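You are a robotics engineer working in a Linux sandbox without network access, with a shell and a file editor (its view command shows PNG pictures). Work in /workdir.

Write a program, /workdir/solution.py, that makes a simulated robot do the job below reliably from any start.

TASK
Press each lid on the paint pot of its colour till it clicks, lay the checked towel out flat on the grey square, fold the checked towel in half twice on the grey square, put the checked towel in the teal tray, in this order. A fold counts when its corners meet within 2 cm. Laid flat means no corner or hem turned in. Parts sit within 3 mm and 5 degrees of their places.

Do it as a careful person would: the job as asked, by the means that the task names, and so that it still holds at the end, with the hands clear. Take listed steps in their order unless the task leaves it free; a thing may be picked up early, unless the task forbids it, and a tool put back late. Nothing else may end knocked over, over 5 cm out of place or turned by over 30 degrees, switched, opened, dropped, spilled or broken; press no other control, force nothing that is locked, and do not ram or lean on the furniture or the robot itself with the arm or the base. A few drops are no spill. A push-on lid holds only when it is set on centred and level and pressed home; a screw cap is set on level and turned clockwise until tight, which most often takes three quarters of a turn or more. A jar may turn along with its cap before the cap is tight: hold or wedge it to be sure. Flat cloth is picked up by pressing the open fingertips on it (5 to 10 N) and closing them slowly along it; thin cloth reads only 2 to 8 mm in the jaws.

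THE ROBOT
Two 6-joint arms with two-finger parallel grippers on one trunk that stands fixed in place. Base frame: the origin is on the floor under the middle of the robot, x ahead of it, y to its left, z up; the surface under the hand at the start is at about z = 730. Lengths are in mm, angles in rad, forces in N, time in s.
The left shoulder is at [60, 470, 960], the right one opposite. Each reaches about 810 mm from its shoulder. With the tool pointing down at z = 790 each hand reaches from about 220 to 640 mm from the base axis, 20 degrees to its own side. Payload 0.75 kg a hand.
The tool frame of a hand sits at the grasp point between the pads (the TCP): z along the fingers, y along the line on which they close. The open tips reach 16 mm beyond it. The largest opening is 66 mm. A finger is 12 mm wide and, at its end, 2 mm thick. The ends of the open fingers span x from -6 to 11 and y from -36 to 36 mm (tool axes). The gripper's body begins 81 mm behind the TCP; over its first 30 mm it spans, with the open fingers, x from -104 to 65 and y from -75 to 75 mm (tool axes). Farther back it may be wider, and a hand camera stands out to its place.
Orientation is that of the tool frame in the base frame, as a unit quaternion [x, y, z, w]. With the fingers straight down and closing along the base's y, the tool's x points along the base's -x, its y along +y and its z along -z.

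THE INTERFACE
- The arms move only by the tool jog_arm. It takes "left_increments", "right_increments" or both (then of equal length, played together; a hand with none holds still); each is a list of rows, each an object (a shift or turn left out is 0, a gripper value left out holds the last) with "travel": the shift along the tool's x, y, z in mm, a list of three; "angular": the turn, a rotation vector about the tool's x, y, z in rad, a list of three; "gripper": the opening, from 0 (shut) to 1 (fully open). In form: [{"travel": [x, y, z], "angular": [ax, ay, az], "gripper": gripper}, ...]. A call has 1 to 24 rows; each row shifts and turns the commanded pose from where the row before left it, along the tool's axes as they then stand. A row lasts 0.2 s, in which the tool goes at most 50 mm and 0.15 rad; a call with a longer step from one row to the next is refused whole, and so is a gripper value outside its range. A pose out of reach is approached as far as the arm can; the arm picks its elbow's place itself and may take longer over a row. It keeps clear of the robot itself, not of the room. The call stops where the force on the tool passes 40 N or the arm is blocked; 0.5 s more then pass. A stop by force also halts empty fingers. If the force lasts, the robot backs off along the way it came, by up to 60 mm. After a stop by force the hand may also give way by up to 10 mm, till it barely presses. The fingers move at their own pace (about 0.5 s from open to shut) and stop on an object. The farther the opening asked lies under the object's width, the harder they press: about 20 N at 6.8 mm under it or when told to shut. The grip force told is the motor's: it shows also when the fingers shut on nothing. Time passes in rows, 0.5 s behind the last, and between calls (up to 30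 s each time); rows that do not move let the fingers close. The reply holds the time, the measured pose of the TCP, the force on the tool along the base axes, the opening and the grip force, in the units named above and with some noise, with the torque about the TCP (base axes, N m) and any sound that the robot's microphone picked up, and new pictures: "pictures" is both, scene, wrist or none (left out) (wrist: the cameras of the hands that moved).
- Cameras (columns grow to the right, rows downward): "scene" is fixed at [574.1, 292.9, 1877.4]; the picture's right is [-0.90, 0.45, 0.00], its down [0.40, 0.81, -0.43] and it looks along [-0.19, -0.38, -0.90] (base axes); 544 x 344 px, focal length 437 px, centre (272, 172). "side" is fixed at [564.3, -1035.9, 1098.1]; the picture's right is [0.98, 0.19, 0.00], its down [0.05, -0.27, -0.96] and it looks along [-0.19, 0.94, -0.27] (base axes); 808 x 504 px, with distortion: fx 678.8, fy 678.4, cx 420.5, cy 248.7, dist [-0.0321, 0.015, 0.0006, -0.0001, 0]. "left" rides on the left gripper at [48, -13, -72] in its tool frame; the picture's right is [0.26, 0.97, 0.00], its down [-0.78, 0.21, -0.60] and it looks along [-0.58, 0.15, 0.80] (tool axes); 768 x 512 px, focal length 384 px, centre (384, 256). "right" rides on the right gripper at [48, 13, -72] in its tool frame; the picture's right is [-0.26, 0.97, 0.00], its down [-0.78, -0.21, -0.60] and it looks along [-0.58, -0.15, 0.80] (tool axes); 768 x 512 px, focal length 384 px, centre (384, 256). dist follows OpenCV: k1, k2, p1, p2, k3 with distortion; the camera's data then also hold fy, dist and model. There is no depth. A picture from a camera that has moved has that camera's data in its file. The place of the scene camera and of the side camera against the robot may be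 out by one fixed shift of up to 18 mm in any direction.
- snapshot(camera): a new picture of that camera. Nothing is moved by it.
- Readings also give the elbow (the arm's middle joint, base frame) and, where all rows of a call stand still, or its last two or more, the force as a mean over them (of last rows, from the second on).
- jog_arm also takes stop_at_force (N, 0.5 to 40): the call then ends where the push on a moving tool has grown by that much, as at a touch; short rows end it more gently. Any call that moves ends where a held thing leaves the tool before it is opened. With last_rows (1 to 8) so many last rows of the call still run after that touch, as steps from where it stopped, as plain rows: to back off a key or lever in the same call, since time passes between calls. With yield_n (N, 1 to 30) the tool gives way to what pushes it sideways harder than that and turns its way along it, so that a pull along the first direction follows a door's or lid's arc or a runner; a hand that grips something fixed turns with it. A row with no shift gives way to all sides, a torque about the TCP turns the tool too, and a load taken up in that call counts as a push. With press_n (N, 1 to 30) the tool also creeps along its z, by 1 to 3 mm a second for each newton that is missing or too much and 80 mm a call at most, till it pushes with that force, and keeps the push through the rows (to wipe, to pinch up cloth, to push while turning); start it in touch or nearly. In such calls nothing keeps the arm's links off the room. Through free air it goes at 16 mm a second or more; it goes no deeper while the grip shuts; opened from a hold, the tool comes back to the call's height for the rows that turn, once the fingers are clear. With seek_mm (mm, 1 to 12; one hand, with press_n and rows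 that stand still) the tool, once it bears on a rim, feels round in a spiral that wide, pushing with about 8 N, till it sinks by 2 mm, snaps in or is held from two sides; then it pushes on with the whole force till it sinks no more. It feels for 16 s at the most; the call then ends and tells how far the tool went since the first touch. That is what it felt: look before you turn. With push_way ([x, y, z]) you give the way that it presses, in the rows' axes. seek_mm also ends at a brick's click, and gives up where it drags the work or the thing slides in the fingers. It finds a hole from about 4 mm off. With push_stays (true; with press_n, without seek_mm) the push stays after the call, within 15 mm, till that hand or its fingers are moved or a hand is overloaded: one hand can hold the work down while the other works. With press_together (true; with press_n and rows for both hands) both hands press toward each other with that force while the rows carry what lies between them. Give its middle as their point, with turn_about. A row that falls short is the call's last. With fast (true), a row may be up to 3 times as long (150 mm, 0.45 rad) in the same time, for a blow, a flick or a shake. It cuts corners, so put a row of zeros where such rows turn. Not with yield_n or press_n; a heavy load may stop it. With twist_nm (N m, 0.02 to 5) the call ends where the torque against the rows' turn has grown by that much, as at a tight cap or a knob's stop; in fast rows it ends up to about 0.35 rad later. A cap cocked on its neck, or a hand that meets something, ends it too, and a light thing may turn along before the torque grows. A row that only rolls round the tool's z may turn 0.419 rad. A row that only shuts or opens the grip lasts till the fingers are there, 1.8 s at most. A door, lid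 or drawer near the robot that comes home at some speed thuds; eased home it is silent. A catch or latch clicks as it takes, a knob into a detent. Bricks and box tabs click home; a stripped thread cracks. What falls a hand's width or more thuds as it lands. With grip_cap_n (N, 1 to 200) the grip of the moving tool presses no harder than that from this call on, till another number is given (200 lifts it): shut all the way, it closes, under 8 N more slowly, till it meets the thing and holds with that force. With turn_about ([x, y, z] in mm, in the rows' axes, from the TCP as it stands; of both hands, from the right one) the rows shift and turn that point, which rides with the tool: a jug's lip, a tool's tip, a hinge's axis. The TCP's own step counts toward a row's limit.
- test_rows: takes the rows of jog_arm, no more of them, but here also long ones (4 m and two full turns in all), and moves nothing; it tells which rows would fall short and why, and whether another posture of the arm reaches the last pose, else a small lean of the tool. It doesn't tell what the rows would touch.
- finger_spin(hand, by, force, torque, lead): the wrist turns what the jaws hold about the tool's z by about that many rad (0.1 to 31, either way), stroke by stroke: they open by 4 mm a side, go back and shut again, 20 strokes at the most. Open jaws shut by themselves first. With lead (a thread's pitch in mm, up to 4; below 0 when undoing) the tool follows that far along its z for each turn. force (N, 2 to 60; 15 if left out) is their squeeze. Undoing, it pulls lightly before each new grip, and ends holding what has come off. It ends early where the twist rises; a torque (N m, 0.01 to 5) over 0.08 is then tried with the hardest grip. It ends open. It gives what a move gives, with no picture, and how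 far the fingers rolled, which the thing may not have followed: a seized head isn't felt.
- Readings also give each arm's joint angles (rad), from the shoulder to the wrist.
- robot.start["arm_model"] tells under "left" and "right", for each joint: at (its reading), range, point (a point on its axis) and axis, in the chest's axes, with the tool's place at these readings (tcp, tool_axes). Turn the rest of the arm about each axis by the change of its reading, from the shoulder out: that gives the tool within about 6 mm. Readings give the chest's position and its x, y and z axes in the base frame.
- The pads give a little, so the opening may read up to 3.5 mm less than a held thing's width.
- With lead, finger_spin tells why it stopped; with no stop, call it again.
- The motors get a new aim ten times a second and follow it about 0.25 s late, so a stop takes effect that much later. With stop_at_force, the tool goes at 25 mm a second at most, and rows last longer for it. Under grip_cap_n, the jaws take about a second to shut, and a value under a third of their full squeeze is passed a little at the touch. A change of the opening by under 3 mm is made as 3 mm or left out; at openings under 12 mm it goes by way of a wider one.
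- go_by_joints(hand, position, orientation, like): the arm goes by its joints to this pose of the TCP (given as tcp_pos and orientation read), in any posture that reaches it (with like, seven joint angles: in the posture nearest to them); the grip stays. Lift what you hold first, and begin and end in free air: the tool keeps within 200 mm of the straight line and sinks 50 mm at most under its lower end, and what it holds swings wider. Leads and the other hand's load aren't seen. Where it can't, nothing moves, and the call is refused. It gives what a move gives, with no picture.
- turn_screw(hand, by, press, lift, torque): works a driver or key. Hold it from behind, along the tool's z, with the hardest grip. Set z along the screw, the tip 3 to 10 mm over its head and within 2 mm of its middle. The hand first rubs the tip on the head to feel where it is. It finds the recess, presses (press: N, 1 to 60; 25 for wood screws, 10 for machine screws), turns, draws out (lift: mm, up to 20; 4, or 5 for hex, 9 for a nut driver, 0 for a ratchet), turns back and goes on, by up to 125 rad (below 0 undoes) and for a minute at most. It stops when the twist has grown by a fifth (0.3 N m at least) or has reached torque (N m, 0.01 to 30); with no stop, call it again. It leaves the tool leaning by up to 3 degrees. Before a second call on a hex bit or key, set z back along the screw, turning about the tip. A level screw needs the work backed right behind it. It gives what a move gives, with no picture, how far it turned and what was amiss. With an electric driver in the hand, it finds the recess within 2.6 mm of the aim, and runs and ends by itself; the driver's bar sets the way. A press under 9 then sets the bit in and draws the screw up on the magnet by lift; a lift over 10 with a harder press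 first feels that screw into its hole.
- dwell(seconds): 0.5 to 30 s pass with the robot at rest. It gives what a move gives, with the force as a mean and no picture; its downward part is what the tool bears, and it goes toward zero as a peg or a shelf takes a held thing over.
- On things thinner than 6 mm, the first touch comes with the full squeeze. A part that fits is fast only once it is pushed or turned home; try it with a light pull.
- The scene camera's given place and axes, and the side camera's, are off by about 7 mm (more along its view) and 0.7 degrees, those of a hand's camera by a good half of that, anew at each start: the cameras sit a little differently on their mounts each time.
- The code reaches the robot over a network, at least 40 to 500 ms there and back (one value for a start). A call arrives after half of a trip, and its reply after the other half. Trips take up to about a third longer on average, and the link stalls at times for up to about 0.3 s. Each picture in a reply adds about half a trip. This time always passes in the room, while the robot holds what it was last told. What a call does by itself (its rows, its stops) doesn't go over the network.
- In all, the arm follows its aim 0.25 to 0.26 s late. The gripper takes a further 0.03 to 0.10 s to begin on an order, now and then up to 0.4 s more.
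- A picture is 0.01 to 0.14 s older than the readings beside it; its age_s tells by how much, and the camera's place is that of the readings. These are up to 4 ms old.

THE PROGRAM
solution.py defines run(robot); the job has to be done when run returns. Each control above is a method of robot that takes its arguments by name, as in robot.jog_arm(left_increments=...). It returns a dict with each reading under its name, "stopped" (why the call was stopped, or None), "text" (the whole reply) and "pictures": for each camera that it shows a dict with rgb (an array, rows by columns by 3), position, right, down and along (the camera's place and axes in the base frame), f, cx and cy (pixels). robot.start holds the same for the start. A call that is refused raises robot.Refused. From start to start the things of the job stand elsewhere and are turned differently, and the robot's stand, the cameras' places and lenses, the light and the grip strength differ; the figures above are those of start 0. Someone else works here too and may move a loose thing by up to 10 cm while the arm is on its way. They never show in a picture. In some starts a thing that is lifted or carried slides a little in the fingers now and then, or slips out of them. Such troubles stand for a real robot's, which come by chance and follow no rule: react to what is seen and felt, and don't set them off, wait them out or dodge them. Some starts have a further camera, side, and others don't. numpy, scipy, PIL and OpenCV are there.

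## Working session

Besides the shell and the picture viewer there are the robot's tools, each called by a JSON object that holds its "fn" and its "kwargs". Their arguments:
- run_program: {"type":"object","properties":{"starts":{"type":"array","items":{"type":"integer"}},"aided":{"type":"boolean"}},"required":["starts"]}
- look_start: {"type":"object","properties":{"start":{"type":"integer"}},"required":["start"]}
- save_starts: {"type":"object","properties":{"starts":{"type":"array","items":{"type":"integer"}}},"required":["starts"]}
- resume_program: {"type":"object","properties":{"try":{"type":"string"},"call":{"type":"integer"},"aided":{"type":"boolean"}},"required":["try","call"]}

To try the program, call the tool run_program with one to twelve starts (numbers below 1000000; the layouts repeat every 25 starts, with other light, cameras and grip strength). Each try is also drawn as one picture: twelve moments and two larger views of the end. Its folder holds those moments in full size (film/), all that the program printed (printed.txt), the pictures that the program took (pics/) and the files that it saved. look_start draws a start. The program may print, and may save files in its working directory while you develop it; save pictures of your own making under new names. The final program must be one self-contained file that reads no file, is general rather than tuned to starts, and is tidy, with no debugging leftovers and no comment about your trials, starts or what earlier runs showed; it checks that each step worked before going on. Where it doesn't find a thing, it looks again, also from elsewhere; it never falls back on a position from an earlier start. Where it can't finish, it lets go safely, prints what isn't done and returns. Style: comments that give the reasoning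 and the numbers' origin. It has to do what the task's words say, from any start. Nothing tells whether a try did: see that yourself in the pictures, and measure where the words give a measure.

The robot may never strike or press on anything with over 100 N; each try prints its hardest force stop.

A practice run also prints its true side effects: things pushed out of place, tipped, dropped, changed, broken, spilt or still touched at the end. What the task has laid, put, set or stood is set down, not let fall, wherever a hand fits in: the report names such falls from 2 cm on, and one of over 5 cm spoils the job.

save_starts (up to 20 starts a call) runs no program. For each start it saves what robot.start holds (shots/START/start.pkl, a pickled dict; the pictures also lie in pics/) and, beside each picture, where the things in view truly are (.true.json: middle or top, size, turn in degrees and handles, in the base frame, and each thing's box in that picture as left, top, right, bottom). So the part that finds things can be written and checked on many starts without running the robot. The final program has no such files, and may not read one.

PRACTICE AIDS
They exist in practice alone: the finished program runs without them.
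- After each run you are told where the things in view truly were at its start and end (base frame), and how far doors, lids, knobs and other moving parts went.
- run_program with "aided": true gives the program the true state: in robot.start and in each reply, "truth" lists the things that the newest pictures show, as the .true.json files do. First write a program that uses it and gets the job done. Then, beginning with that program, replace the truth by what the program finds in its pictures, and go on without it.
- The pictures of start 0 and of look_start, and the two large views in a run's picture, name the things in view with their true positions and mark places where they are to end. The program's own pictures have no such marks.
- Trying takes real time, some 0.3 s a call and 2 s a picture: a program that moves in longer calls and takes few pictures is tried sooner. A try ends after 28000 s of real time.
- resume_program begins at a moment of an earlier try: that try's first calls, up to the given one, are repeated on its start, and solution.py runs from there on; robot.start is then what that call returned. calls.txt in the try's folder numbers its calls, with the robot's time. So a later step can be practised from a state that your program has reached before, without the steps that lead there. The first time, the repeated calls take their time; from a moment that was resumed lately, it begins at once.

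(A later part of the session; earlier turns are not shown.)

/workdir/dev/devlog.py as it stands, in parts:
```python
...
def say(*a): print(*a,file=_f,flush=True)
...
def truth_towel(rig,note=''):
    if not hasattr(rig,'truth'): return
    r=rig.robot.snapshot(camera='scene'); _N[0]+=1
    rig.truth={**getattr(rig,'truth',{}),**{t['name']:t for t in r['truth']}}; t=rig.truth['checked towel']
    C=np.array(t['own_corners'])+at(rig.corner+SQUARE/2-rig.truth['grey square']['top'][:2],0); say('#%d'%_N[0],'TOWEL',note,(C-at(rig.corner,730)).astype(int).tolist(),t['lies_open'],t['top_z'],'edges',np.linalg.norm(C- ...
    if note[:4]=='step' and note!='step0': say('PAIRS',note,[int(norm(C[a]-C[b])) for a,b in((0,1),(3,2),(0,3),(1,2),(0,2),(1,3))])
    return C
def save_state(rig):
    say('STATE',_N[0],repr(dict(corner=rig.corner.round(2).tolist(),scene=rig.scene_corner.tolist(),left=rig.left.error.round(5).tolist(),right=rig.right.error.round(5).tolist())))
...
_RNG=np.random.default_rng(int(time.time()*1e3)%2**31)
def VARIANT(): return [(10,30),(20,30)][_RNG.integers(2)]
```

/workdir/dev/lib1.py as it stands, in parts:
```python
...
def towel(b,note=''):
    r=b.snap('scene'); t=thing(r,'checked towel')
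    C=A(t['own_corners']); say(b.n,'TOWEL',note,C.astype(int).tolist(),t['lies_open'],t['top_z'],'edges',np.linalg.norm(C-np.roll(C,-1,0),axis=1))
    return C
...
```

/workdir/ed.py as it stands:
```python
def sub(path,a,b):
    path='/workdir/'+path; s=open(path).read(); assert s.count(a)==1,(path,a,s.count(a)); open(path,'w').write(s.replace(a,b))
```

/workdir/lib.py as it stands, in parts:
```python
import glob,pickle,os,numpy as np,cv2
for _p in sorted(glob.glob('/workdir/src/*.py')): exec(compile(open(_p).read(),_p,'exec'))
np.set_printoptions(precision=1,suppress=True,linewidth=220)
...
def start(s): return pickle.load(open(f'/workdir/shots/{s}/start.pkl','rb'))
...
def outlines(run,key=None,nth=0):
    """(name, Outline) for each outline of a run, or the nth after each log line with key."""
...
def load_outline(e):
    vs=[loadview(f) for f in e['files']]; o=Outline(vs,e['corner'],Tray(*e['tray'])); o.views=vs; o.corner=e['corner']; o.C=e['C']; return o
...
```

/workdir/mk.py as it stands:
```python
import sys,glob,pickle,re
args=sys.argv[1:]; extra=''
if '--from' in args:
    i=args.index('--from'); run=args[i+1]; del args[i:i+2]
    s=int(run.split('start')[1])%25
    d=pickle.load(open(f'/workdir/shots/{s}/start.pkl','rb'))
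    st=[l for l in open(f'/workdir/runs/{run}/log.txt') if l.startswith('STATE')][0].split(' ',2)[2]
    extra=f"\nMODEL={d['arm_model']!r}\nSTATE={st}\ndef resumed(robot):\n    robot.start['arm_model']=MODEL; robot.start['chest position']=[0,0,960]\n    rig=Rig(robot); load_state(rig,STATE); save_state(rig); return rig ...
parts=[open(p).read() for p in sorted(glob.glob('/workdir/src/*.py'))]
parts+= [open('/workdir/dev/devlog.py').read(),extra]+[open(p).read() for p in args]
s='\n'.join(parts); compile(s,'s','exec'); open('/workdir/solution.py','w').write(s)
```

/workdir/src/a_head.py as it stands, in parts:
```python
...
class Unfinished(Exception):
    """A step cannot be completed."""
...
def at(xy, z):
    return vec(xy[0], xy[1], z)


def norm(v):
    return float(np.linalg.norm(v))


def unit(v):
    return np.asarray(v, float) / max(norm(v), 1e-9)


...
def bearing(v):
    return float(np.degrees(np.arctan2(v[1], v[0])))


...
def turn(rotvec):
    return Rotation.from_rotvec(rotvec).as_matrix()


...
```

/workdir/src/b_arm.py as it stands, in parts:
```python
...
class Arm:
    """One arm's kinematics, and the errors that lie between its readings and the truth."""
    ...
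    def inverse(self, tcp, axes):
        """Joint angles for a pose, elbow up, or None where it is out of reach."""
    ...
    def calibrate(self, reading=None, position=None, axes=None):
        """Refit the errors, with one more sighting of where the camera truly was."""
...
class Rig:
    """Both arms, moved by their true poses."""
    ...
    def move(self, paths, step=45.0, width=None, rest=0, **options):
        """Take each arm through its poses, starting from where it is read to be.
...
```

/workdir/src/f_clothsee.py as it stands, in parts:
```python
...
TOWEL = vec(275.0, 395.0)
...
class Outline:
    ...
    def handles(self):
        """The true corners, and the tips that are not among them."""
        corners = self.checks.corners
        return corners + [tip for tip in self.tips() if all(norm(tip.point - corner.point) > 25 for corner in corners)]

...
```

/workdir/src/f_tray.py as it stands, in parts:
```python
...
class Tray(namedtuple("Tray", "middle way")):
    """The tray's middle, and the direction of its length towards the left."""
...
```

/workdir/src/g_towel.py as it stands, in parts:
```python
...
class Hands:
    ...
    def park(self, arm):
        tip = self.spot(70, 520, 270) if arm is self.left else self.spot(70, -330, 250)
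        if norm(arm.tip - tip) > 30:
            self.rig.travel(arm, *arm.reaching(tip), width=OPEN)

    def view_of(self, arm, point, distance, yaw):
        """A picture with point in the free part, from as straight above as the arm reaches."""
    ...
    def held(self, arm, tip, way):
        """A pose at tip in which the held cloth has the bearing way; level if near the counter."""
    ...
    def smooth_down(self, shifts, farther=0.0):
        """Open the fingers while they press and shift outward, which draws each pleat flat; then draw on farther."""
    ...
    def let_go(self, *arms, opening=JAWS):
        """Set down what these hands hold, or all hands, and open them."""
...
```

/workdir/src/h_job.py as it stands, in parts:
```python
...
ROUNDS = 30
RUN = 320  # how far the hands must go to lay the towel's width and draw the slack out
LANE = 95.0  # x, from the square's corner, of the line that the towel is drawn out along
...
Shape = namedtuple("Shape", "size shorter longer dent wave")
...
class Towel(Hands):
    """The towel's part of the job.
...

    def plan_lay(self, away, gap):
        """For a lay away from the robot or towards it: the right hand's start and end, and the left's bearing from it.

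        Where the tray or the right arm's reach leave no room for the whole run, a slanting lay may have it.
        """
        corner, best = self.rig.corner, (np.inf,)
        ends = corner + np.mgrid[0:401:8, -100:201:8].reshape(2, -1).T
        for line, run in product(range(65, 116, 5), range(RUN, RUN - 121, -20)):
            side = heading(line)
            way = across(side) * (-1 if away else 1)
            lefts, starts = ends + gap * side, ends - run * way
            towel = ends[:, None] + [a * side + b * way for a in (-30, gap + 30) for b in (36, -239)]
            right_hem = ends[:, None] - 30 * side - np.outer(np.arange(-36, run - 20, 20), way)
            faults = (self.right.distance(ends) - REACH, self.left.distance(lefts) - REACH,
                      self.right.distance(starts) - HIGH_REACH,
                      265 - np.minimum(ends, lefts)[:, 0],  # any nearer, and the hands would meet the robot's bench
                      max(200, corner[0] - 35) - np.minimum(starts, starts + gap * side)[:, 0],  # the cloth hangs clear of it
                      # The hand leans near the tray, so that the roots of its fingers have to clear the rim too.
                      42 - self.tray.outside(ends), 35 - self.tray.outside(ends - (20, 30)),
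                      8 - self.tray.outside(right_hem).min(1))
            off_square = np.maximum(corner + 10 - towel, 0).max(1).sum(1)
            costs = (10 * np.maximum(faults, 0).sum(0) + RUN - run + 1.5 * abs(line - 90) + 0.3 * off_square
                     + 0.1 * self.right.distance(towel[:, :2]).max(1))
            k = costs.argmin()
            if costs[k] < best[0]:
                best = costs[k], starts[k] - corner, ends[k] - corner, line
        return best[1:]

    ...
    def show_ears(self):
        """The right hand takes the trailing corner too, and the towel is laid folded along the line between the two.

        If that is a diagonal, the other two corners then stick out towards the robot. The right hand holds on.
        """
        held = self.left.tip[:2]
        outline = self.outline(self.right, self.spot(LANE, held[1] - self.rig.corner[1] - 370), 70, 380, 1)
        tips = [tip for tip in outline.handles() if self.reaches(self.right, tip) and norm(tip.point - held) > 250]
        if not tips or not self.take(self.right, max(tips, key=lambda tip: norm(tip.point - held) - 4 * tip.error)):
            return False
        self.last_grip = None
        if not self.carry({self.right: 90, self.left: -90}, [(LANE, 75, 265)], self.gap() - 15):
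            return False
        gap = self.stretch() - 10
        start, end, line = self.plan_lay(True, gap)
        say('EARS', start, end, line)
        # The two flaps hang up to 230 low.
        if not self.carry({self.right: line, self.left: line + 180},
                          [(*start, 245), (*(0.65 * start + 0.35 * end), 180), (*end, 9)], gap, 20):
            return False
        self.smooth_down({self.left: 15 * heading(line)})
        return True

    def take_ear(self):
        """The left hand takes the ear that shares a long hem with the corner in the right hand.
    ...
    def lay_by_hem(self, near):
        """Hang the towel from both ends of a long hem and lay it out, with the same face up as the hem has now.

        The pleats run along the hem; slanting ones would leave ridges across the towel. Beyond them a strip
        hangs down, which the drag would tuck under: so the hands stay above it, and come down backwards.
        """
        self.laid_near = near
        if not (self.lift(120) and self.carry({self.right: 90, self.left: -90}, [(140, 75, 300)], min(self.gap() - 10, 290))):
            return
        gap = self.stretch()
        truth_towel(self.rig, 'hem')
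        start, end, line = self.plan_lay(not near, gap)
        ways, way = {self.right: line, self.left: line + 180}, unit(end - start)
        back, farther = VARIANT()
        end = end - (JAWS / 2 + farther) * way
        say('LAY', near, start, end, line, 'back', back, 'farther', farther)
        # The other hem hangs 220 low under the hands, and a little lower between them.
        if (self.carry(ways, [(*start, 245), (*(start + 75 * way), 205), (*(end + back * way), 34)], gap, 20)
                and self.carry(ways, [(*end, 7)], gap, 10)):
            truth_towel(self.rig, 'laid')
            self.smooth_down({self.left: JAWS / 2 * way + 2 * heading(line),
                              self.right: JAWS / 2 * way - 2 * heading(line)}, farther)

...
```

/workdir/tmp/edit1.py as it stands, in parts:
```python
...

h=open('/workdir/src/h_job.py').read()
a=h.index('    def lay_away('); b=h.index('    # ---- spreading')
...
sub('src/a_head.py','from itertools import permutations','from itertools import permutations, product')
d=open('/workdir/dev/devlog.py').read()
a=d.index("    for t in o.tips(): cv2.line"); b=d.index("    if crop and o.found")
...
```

```bash
cd /workdir && cat > tmp/edit2.py <<'E'
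import sys; sys.path.insert(0,'/workdir')
from ed import sub
sub('src/h_job.py','def plan_lay(self, away, gap):','def plan_lay(self, away, gap, full):')
sub('src/h_job.py','range(RUN, RUN - 121, -20)','range(full, 179, -20)')
sub('src/h_job.py','+ RUN - run + 1.5','+ full - run + 1.5')
sub('src/h_job.py','self.plan_lay(True, gap)','self.plan_lay(True, gap, RUN)')
sub('src/h_job.py','self.plan_lay(not near, gap)','self.plan_lay(not near, gap, RUN + 30)')
sub('src/h_job.py','RUN = 320  # how far the hands must go to lay the towel\'s width and draw the slack out','RUN = 290  # how far the hands must go to lay the towel\'s width without slack')
sub('src/h_job.py','''        back, farther = VARIANT()
''','''        back, farther = VARIANT(), max(0, round(norm(end - start)) - RUN)
''')
sub('dev/devlog.py','[(10,30),(20,30)]','[10,20]')
E
python3 tmp/edit2.py
cat > dev/tw2.py <<'E'
CAP=720
HALF,QUARTER,STORED=Shape(TOWEL/(2,1),20,25,28,25),Shape(TOWEL/2,20,25,28,25),Shape(TOWEL/2,60,60,60,60)
_tr=trace
def trace(rig,rows,reply,options):
    _tr(rig,rows,reply,options); rig.t=reply['time_s']
_sp=Towel.spread
def sp(self,o):
    if self.rig.t>CAP: raise Unfinished('time cap')
    _sp(self,o)
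Towel.spread=sp
def run(robot):
    rig=Rig(robot); towel=Towel(rig)
    try:
        calibrate(rig); save_state(rig); towel.run(); print('DONE', rig.t); say('ALLDONE',rig.t)
    except (Unfinished, robot.Refused) as reason:
        say('UNFINISHED', reason); print(reason)
    truth_towel(rig,'step3')
E
cat > tmp/mock.py <<'E'
"""Dry run of the towel moves on an ideal arm, with stored outlines."""
import sys,os; sys.path.insert(0,'/workdir'); os.chdir('/workdir')
import lib
from lib import *
import re,traceback
lib.truth_towel=lambda *a:None; lib.debug=lambda *a:None; lib.VARIANT=lambda:10
class Fake:
    class Refused(Exception): pass
    def __init__(s,st): s.start=st; s.state=dict(st); s.arms={n:Arm(n,st) for n in('left','right')}; s.t=0; s.short=[]
    def jog_arm(s,**k):
        for n,a in s.arms.items():
            rows=k.get(n+'_increments')
            if not rows: continue
            assert len(rows)<=24
            p=np.array(s.state[n+'_tcp_pos'],float); R=Rotation.from_quat(s.state[n+'_orientation']).as_matrix()
            for r in rows:
                assert norm(r.get('travel',[0]))<=50 and norm(r.get('angular',[0]))<=.15
                p=p+R@np.array(r.get('travel',[0,0,0])); R=R@turn(r.get('angular',[0,0,0]))
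                if 'gripper' in r: assert 0<=r['gripper']<=1; s.state[n+'_gripper_width']=max(2.5,66*r['gripper'])
            if 'press_n' in k: p[2]=731-16*R[2,2]
            j=a.inverse(p,R)
            if j is None: print('   !! unreachable',n,p,sys._getframe(3).f_code.co_name)
            else: s.state[n+'_joint angles']=np.insert(j,2,0)
            s.state[n+'_tcp_pos']=p; s.state[n+'_orientation']=Rotation.from_matrix(R).as_quat(); nr=len(rows)
        s.t+=0.2*nr+0.8
        s.state['right_ft_force']=[0,max(0,norm(np.array(s.state['left_tcp_pos'])-s.state['right_tcp_pos'])-getattr(s,'taut',999)),0]
        return {**s.state,'text':'','stopped':None,'time_s':s.t}
def setup(name):
    e=IDX[name]; s=int(re.search(r's(\d+):',name).group(1)); r=Fake(start(s%25)); rig=Rig(r); rig.corner=e['corner']; tw=Towel(rig); tw.tray=Tray(*e['tray']); o=load_outline(e)
    rig.look=lambda arm:None
    def outline(arm,point,yaw=0.0,distance=470,most=4): tw.view_of(arm,point,distance,yaw); return o
    tw.outline=outline; tw.find_tray=lambda:None
    for a in(rig.left,rig.right): tw.park(a)
    return r,rig,tw,o
IDX=pickle.load(open('tmp/idx74.pkl','rb'))
if __name__=='__main__':
  for name in sys.argv[2:]:
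    name='074'+name; print('==',name); r,rig,tw,o=setup(name); r.taut=335
    try:
        if sys.argv[1]=='ear':
            tips=sorted(o.handles(),key=lambda t:t.point[1]); A,B=tips[0],tips[-1]; way=unit(B.point-A.point)
            for arm,p,w in((rig.right,A.point+35*way,bearing(way)),(rig.left,B.point-35*way,bearing(-way))):
                tw.twist[arm]=0; rig.move({arm:tw.held(arm,at(p,739),w)},width=0)
            tw.smooth_down({rig.left:15*way}); ok=tw.take_ear(); print('take_ear',ok)
            if ok and name.endswith('8'): tw.lay_by_hem(True)
        else: getattr(tw,sys.argv[1])(o)
        tw.let_go(); print('t',r.t)
    except Exception: traceback.print_exc()
E
python3 tmp/mock.py ear s0:123 s1:147 s1:408 s12:236 s17:119 s2:96 s23:157 s7:323 s8:104 s7:152 s24:168 s19:180 2>&1 | cut -c1-170; grep -h "SHAPE" runs/074*/log.txt | wc -l
```

```text
== 074s0:123
   !! unreachable right [524.5  -1.5 736.8] <module>
EAR True [(302, 'Tip', False)] [(231, True)]
TIP [130.3 168.4] Corner 15  shift [0. 0.]
PINCH left [178.1 171.7] twist 0 2.5 0.1
EAR False [(302, 'Tip', False)] [(231, True)]
TIP [169.4 333.6] Tip -53 hem shift [0. 0.]
PINCH left [223.7 325.3] twist 0 2.5 0.1
take_ear True
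   !! unreachable right [524.5  -1.5 736.8] let_go
t 54.0
== 074s1:147
EAR True [(282, 'Corner', False)] [(186, False)]
TIP [118.9 271.7] Corner -44 hem shift [0. 0.]
PINCH left [172.9 270.1] twist 0 2.5 0.1
take_ear True
t 33.0
== 074s1:408
EAR True [(332, 'Corner', True)] [(237, False)]
TIP [ 80.6 311.2] Corner -55 hem shift [0. 0.]
PINCH left [133.9 300.9] twist 0 2.5 0.1
take_ear True
TAUT 349 [ 0.3  0.3  0.3  4.5 16.5]
LAY True [368.  44.] [103.  44.] 90 back 10 farther 30
t 60.60000000000001
== 074s12:236
EAR True [(323, 'Tip', False)] []
TIP [115.  323.8] Tip -69 hem shift [0. 0.]
PINCH left [167.  304.5] twist 0 2.5 0.1
take_ear True
t 34.0
== 074s17:119
EAR True [(339, 'Corner', True)] [(229, False)]
TIP [ 86.4 313.4] Corner -65 hem shift [0. 0.]
PINCH left [139.5 296.3] twist 0 2.5 0.1
take_ear True
t 33.2
== 074s2:96
EAR True [(309, 'Corner', True)] [(203, False)]
TIP [ 36.5 326.2] Corner -41 hem shift [0. 0.]
PINCH left [ 89.5 327.5] twist 0 2.5 0.1
take_ear True
t 31.6
== 074s23:157
EAR True [(299, 'Corner', True)] []
TIP [ 58.  258.7] Corner -49 hem shift [0. 0.]
PINCH left [112.6 255.7] twist 0 2.5 0.0
take_ear True
t 34.199999999999996
== 074s7:323
EAR True [(334, 'Corner', False)] [(187, True)]
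TIP [ 42.8 121.4] Corner 12  shift [0. 0.]
PINCH left [ 83.8 128.9] twist -15 2.5 0.0
EAR False [(334, 'Corner', False)] [(187, True)]
TIP [ 10.7 302.9] Corner -54 hem shift [0. 0.]
PINCH left [ 63.9 294.4] twist 0 2.5 0.0
take_ear True
t 54.00000000000001
== 074s8:104
   !! unreachable right [543.2  -9.1 772.9] <module>
   !! unreachable right [582.7  57.5 723.7] <module>
EAR True [(363, 'Corner', False)] [(219, True)]
TIP [ 94.6 177. ] Corner 26  shift [0. 0.]
PINCH left [140.7 189.2] twist 0 2.5 0.1
EAR False [(363, 'Corner', False)] [(219, True)]
TIP [ 52.1 375.1] Corner -57 hem shift [0. 0.]
PINCH left [106.1 365.4] twist 0 2.5 0.1
take_ear True
   !! unreachable right [582.7  57.5 723.7] let_go
   !! unreachable right [580.8  56.3 792.5] withdraw
t 75.8
== 074s7:152
EAR True [(320, 'Tip', False)] [(225, False)]
TIP [ 76.5 313.3] Tip -63 hem shift [0. 0.]
PINCH left [128.8 296.7] twist 0 2.5 0.0
take_ear True
t 33.199999999999996
== 074s24:168
EAR True [(346, 'Tip', False)] []
TIP [ 26.1 328.5] Tip -60 hem shift [0. 0.]
PINCH left [ 79. 316.] twist 0 2.5 0.1
take_ear True
TAUT 341 [-0.7 -0.7 -0.7 10.5]
LAY True [360.  76.] [95. 76.] 90 back 10 farther 30
t 60.60000000000001
== 074s19:180
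EAR True [(340, 'Corner', True)] []
TIP [ 94.4 322.4] Corner -63 hem shift [0. 0.]
PINCH left [147.5 307.7] twist 0 2.5 0.1
take_ear True
t 34.800000000000004
45
```

```bash
cd /workdir && python3 - <<'E'
import glob
for d in sorted(glob.glob('runs/074*')):
    for l in open(d+'/log.txt'):
        if l.startswith('OUTLINE'): n=l.split()[1]
        if l.startswith('SHAPE'): print(d[9:].replace('start','s')+':'+n,l[6:100].strip())
E
```

```text
s0:162 [275. 395.] off [  3.4 -11.4  -4.5  -7. ] dent 12.2 wave 13.2 area 0.97 sq 0.89 [57.5 20.5] [3
s0:162 [275. 395.] off [  3.4 -11.4  -4.5  -7. ] dent 12.2 wave 13.2 area 0.97 sq 0.89 [57.5 20.5] [3
s0:162 [275. 395.] off [  3.4 -11.4  -4.5  -7. ] dent 12.2 wave 13.2 area 0.97 sq 0.89 [57.5 20.5] [3
s0:179 [275. 395.] off [ -1.   -5.6 -15.3  -1. ] dent 16.9 wave 13.2 area 0.96 sq 0.93 [21.5 29.6] [3
s0:179 [275. 395.] off [ -1.   -5.6 -15.3  -1. ] dent 16.9 wave 13.2 area 0.96 sq 0.93 [21.5 29.6] [3
s0:179 [275. 395.] off [ -1.   -5.6 -15.3  -1. ] dent 16.9 wave 13.2 area 0.96 sq 0.93 [21.5 29.6] [3
s0:179 [275. 395.] off [ -1.   -5.6 -15.3  -1. ] dent 16.9 wave 13.2 area 0.96 sq 0.93 [21.5 29.6] [3
s0:190 [275. 395.] off [-9.3 -3.  -6.4  1.9] dent 12.5 wave 11.9 area 0.98 sq 0.91 [57.5 22. ] [342.5
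s0:190 [275. 395.] off [-9.3 -3.  -6.4  1.9] dent 12.5 wave 11.9 area 0.98 sq 0.91 [57.5 22. ] [342.5
s0:190 [275. 395.] off [-9.3 -3.  -6.4  1.9] dent 12.5 wave 11.9 area 0.98 sq 0.91 [57.5 22. ] [342.5
s0:231 [275. 395.] off [ -3.2 -14.1   3.   -7.7] dent 12.8 wave 11.3 area 0.96 sq 0.93 [77.   8.5] [3
s0:231 [275. 395.] off [ -3.2 -14.1   3.   -7.7] dent 12.8 wave 11.3 area 0.96 sq 0.93 [77.   8.5] [3
s0:231 [275. 395.] off [ -3.2 -14.1   3.   -7.7] dent 12.8 wave 11.3 area 0.96 sq 0.93 [77.   8.5] [3
s0:248 [275. 395.] off [  0.2  -3.6 -11.8  -2. ] dent 14.4 wave 13.0 area 0.97 sq 0.92 [21.8 23.5] [3
s0:248 [275. 395.] off [  0.2  -3.6 -11.8  -2. ] dent 14.4 wave 13.0 area 0.97 sq 0.92 [21.8 23.5] [3
s0:248 [275. 395.] off [  0.2  -3.6 -11.8  -2. ] dent 14.4 wave 13.0 area 0.97 sq 0.92 [21.8 23.5] [3
s0:248 [275. 395.] off [  0.2  -3.6 -11.8  -2. ] dent 14.4 wave 13.0 area 0.97 sq 0.92 [21.8 23.5] [3
s0:259 [275. 395.] off [-10.5  -3.5  -0.5   3. ] dent 15.1 wave 12.1 area 0.99 sq 0.92 [59.  23.5] [3
s0:259 [275. 395.] off [-10.5  -3.5  -0.5   3. ] dent 15.1 wave 12.1 area 0.99 sq 0.92 [59.  23.5] [3
s0:259 [275. 395.] off [-10.5  -3.5  -0.5   3. ] dent 15.1 wave 12.1 area 0.99 sq 0.92 [59.  23.5] [3
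s0:301 [275. 395.] off [  4.3 -21.4  -5.4 -56.7] dent 7.3 wave 25.1 area 0.86 sq 0.90 [54.5 31. ] [31
s0:301 [275. 395.] off [  4.3 -21.4  -5.4 -56.7] dent 7.3 wave 25.1 area 0.86 sq 0.90 [54.5 31. ] [31
s0:344 [275. 395.] off [  2.5 -33.3   2.9 -16.8] dent 11.2 wave 14.6 area 0.92 sq 0.92 [92.  26.5] [3
s19:347 [275. 395.] off [ -4.6 -32.4  -5.6   3.3] dent 15.5 wave 22.8 area 0.94 sq 0.95 [12.5 -3.1] [2
s19:347 [275. 395.] off [ -4.6 -32.4  -5.6   3.3] dent 15.5 wave 22.8 area 0.94 sq 0.95 [12.5 -3.1] [2
s24:267 [275. 395.] off [ -2.5  -4.4  -2.6 -53.4] dent 16.1 wave 7.2 area 0.89 sq 0.94 [ 8. 67.] [276.
s24:267 [275. 395.] off [ -2.5  -4.4  -2.6 -53.4] dent 16.1 wave 7.2 area 0.89 sq 0.94 [ 8. 67.] [276.
s24:309 [275. 395.] off [  5.9 -15.8  -5.8 -11.3] dent 6.1 wave 4.0 area 0.96 sq 0.96 [ 2.3 53.5] [271
s24:309 [275. 395.] off [  5.9 -15.8  -5.8 -11.3] dent 6.1 wave 4.0 area 0.96 sq 0.96 [ 2.3 53.5] [271
s24:309 [275. 395.] off [  5.9 -15.8  -5.8 -11.3] dent 6.1 wave 4.0 area 0.96 sq 0.96 [ 2.3 53.5] [271
s24:309 [275. 395.] off [  5.9 -15.8  -5.8 -11.3] dent 6.1 wave 4.0 area 0.96 sq 0.96 [ 2.3 53.5] [271
s24:322 [275. 395.] off [-5.1 -0.8 -4.4 -1. ] dent 8.5 wave 4.6 area 0.99 sq 0.96 [50. 52.] [330.5 446
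s24:347 [137.5 395. ] off [-3.6 -9.6  7.3 -1.7] dent 13.2 wave 8.8 area 0.98 sq 0.95 [26.9 46.1] [179.
s24:371 [137.5 197.5] off [ 6.7 -7.6  5.6 -1.9] dent 7.8 wave 7.9 area 1.02 sq 0.92 [37.8 49. ] [183.5
s24:398 [137.5 197.5] off [-23.6  -2.9  26.8   1.4] dent 11.7 wave 6.5 area 0.99 sq 0.79 [ 250.4 -203.
s24:398 [137.5 197.5] off [-23.6  -2.9  26.8   1.4] dent 11.7 wave 6.5 area 0.99 sq 0.79 [ 250.4 -203.
s8:205 [275. 395.] off [-28.4  -3.    3.5 -17.7] dent 4.8 wave 7.0 area 0.94 sq 0.85 [-18.1  13. ] [2
s8:205 [275. 395.] off [-28.4  -3.    3.5 -17.7] dent 4.8 wave 7.0 area 0.94 sq 0.85 [-18.1  13. ] [2
s8:205 [275. 395.] off [-28.4  -3.    3.5 -17.7] dent 4.8 wave 7.0 area 0.94 sq 0.85 [-18.1  13. ] [2
s8:205 [275. 395.] off [-28.4  -3.    3.5 -17.7] dent 4.8 wave 7.0 area 0.94 sq 0.85 [-18.1  13. ] [2
s8:220 [275. 395.] off [-27.5  -6.    1.8  -0.5] dent 4.5 wave 7.3 area 0.96 sq 0.81 [59. 34.] [339.9
s8:220 [275. 395.] off [-27.5  -6.    1.8  -0.5] dent 4.5 wave 7.3 area 0.96 sq 0.81 [59. 34.] [339.9
s8:220 [275. 395.] off [-27.5  -6.    1.8  -0.5] dent 4.5 wave 7.3 area 0.96 sq 0.81 [59. 34.] [339.9
s8:233 [275. 395.] off [ -7.5   3.8 -11.3  -6. ] dent 10.1 wave 8.9 area 0.98 sq 0.88 [24.6  8.7] [32
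s8:258 [137.5 395. ] off [-9.6 -5.7 13.5 -2.7] dent 11.8 wave 11.3 area 0.99 sq 0.95 [35.2  8.5] [184
```

```bash
cd /workdir && (python3 tmp/mock.py spread s0:162 s0:301 s0:344 s19:347 s24:267 s24:309 s8:205 s0:123 s24:347 s24:371; python3 tmp/mock.py fold_lengthwise s0:162 s0:190 s24:322 s8:233; python3 tmp/mock.py fold_across s24:347;  python3 tmp/mock.py put_away s24:371 )  2>&1 | cut -c1-170
```

```text
== 074s0:162
HEMS 0.97 2 pulls 0 lays 0
SHAPE [275. 395.] off [  3.1 -11.4  -4.3  -7. ] dent 12.1 wave 13.2 area 0.97 [57.5 20.5] [337.7 425.2]
DRAG
t 19.400000000000002
== 074s0:301
HEMS 0.86 2 pulls 0 lays 0
SHAPE [275. 395.] off [  4.3 -21.4  -5.4 -56.7] dent 7.3 wave 25.1 area 0.86 [54.5 31. ] [311.  449.5]
PULL [284.1  83.9] [ 58.6 435.9] slack 32.068444892391256 other 9.704055755397519
t 25.000000000000004
== 074s0:344
HEMS 0.92 1 pulls 0 lays 0
SHAPE [275. 395.] off [  2.5 -33.3   2.9 -16.8] dent 11.2 wave 14.5 area 0.92 [92.  26.5] [356.  428.3]
TIP [ 97.9 427.5] Corner -89 hem shift [0. 0.]
PINCH left [140.7 392.6] twist 0 2.5 0.1
TIP [100.7  24.1] Corner 90 hem shift [0. 0.]
PINCH right [139.   54.9] twist 0 2.5 0.0
TAUT 342 [0.2 0.2 0.2 8.3]
LAY True [416.  44.] [151.  44.] 90 back 10 farther 30
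t 57.40000000000001
== 074s19:347
HEMS 0.94 1 pulls 0 lays 0
SHAPE [275. 395.] off [ -4.6 -32.4  -5.6   3.3] dent 15.5 wave 22.8 area 0.94 [12.5 -3.1] [287.  405.9]
TIP [286.9 392.4] Corner -94 hem shift [0. 0.]
PINCH left [248.9 366.9] twist 0 2.5 0.1
TIP [255.2  -2.9] Corner 85 hem shift [0. 0.]
PINCH right [224.   34.2] twist -15 2.5 0.0
TAUT 341 [ 0.3  0.3  1.8 13.7]
LAY False [-24.  44.] [191.  44.] 90 back 10 farther 0
t 58.80000000000002
== 074s24:267
HEMS 0.89 1 pulls 0 lays 0
SHAPE [275. 395.] off [ -2.5  -4.3  -2.6 -53.4] dent 16.1 wave 7.3 area 0.89 [ 8. 67.] [276.5 472. ]
TIP [ 58.8 471.8] Corner -97 hem shift [0. 0.]
PINCH left [ 98.1 434.6] twist 0 2.5 0.1
TIP [ 7.5 83.1] Corner 82 hem shift [0. 0.]
PINCH right [ 54.5 118.5] twist 0 2.5 0.1
TAUT 341 [-0.7 -0.7 -0.7 10.2]
LAY True [360.  76.] [95. 76.] 90 back 10 farther 30
t 57.60000000000001
== 074s24:309
HEMS 0.96 2 pulls 0 lays 0
SHAPE [275. 395.] off [  6.  -15.8  -5.8 -11.3] dent 6.2 wave 4.2 area 0.96 [ 2.3 53.5] [271.7 455.2]
PULL [242.5  82.9] [  5.3 451.7] slack 11.514396950296202 other 0.23518970161183006
t 24.6
== 074s8:205
HEMS 0.94 2 pulls 0 lays 0
SHAPE [275. 395.] off [-28.4  -3.    3.5 -17.7] dent 4.8 wave 7.0 area 0.94 [-18.1  13. ] [282.4 423.8]
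PULL [239.   49.4] [-15.7 382.4] slack 19.338877604137167 other 9.447514875422257
t 23.000000000000007
== 074s0:123
HEMS 0.55 0 pulls 0 lays 0
TIP [130.3 168.4] Corner 15  shift [0. 0.]
PINCH left [173.5 180.4] twist 0 2.5 0.1
TIP [352.3  54.1] Tip 108  shift [0. 0.]
PINCH right [342.7  97.8] twist -60 2.5 0.0
TAUT 473 [138.3]
EARS [30. 44.] [320.  44.] 90
EAR True [(328, 'Tip', False)] [(227, True)]
TIP [130.3 168.4] Corner 15  shift [0. 0.]
PINCH left [171.3 179.1] twist 0 2.5 0.1
EAR False [(328, 'Tip', False)] [(227, True)]
TIP [169.4 333.6] Tip -62 hem shift [0. 0.]
PINCH left [222.6 317.9] twist 0 2.5 0.1
TAUT 342 [0.2 0.2 0.2 0.2 9. ]
LAY True [416.  44.] [151.  44.] 90 back 10 farther 30
t 130.99999999999997
== 074s24:347
HEMS 0.49 1 pulls 0 lays 0
TIP [161.7 449. ] Corner -88 hem shift [0. 0.]
PINCH left [125.1 419.6] twist 0 2.5 0.1
TIP [172.   46.5] Corner 91 hem shift [0. 0.]
PINCH right [135.8  78.6] twist 0 2.5 0.1
TAUT 341 [-0.7 -0.7 -0.7 10.2]
LAY False [-28. 100.] [207. 100.] 90 back 10 farther 0
t 57.800000000000004
== 074s24:371
HEMS 0.26 0 pulls 0 lays 0
TIP [38.7 52.2] Tip 40  shift [0. 0.]
PINCH left [73.9 79.7] twist 0 2.5 0.1
t 35.2
== 074s0:162
HALFWAY [np.float64(2.522772222457983), np.float64(3.0526651297115674)]
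PINCH left [199.9 376.9] twist 0 2.5 0.1
PINCH right [201.1  65.9] twist 0 2.5 0.0
t 38.0
== 074s0:190
HALFWAY [np.float64(2.0677205872543194), np.float64(0.6485153479832909)]
PINCH left [205.8 370.7] twist 0 2.5 0.1
PINCH right [206.8  67. ] twist 0 2.5 0.0
t 37.8
== 074s24:322
HALFWAY [np.float64(-0.2908502630586157), np.float64(0.031832513262107516)]
PINCH left [205.4 404.2] twist 0 2.5 0.1
PINCH right [198.1  99. ] twist 0 2.5 0.1
t 38.199999999999996
== 074s8:233
HALFWAY [np.float64(-1.9648142767036392), np.float64(-1.580137597011156)]
PINCH left [158.8 375.2] twist 0 2.5 0.1
PINCH right [192.8  65.9] twist -8 2.5 0.1
t 37.800000000000004
== 074s24:347
PINCH left [104.9 398. ] twist 90 2.5 0.1
t 33.4
== 074s24:371
PINCH right [153.  112.3] twist -91 2.5 0.1
t 37.800000000000004
```

```bash
cd /workdir && python3 mk.py dev/tw2.py
```

```text
(no output)
```

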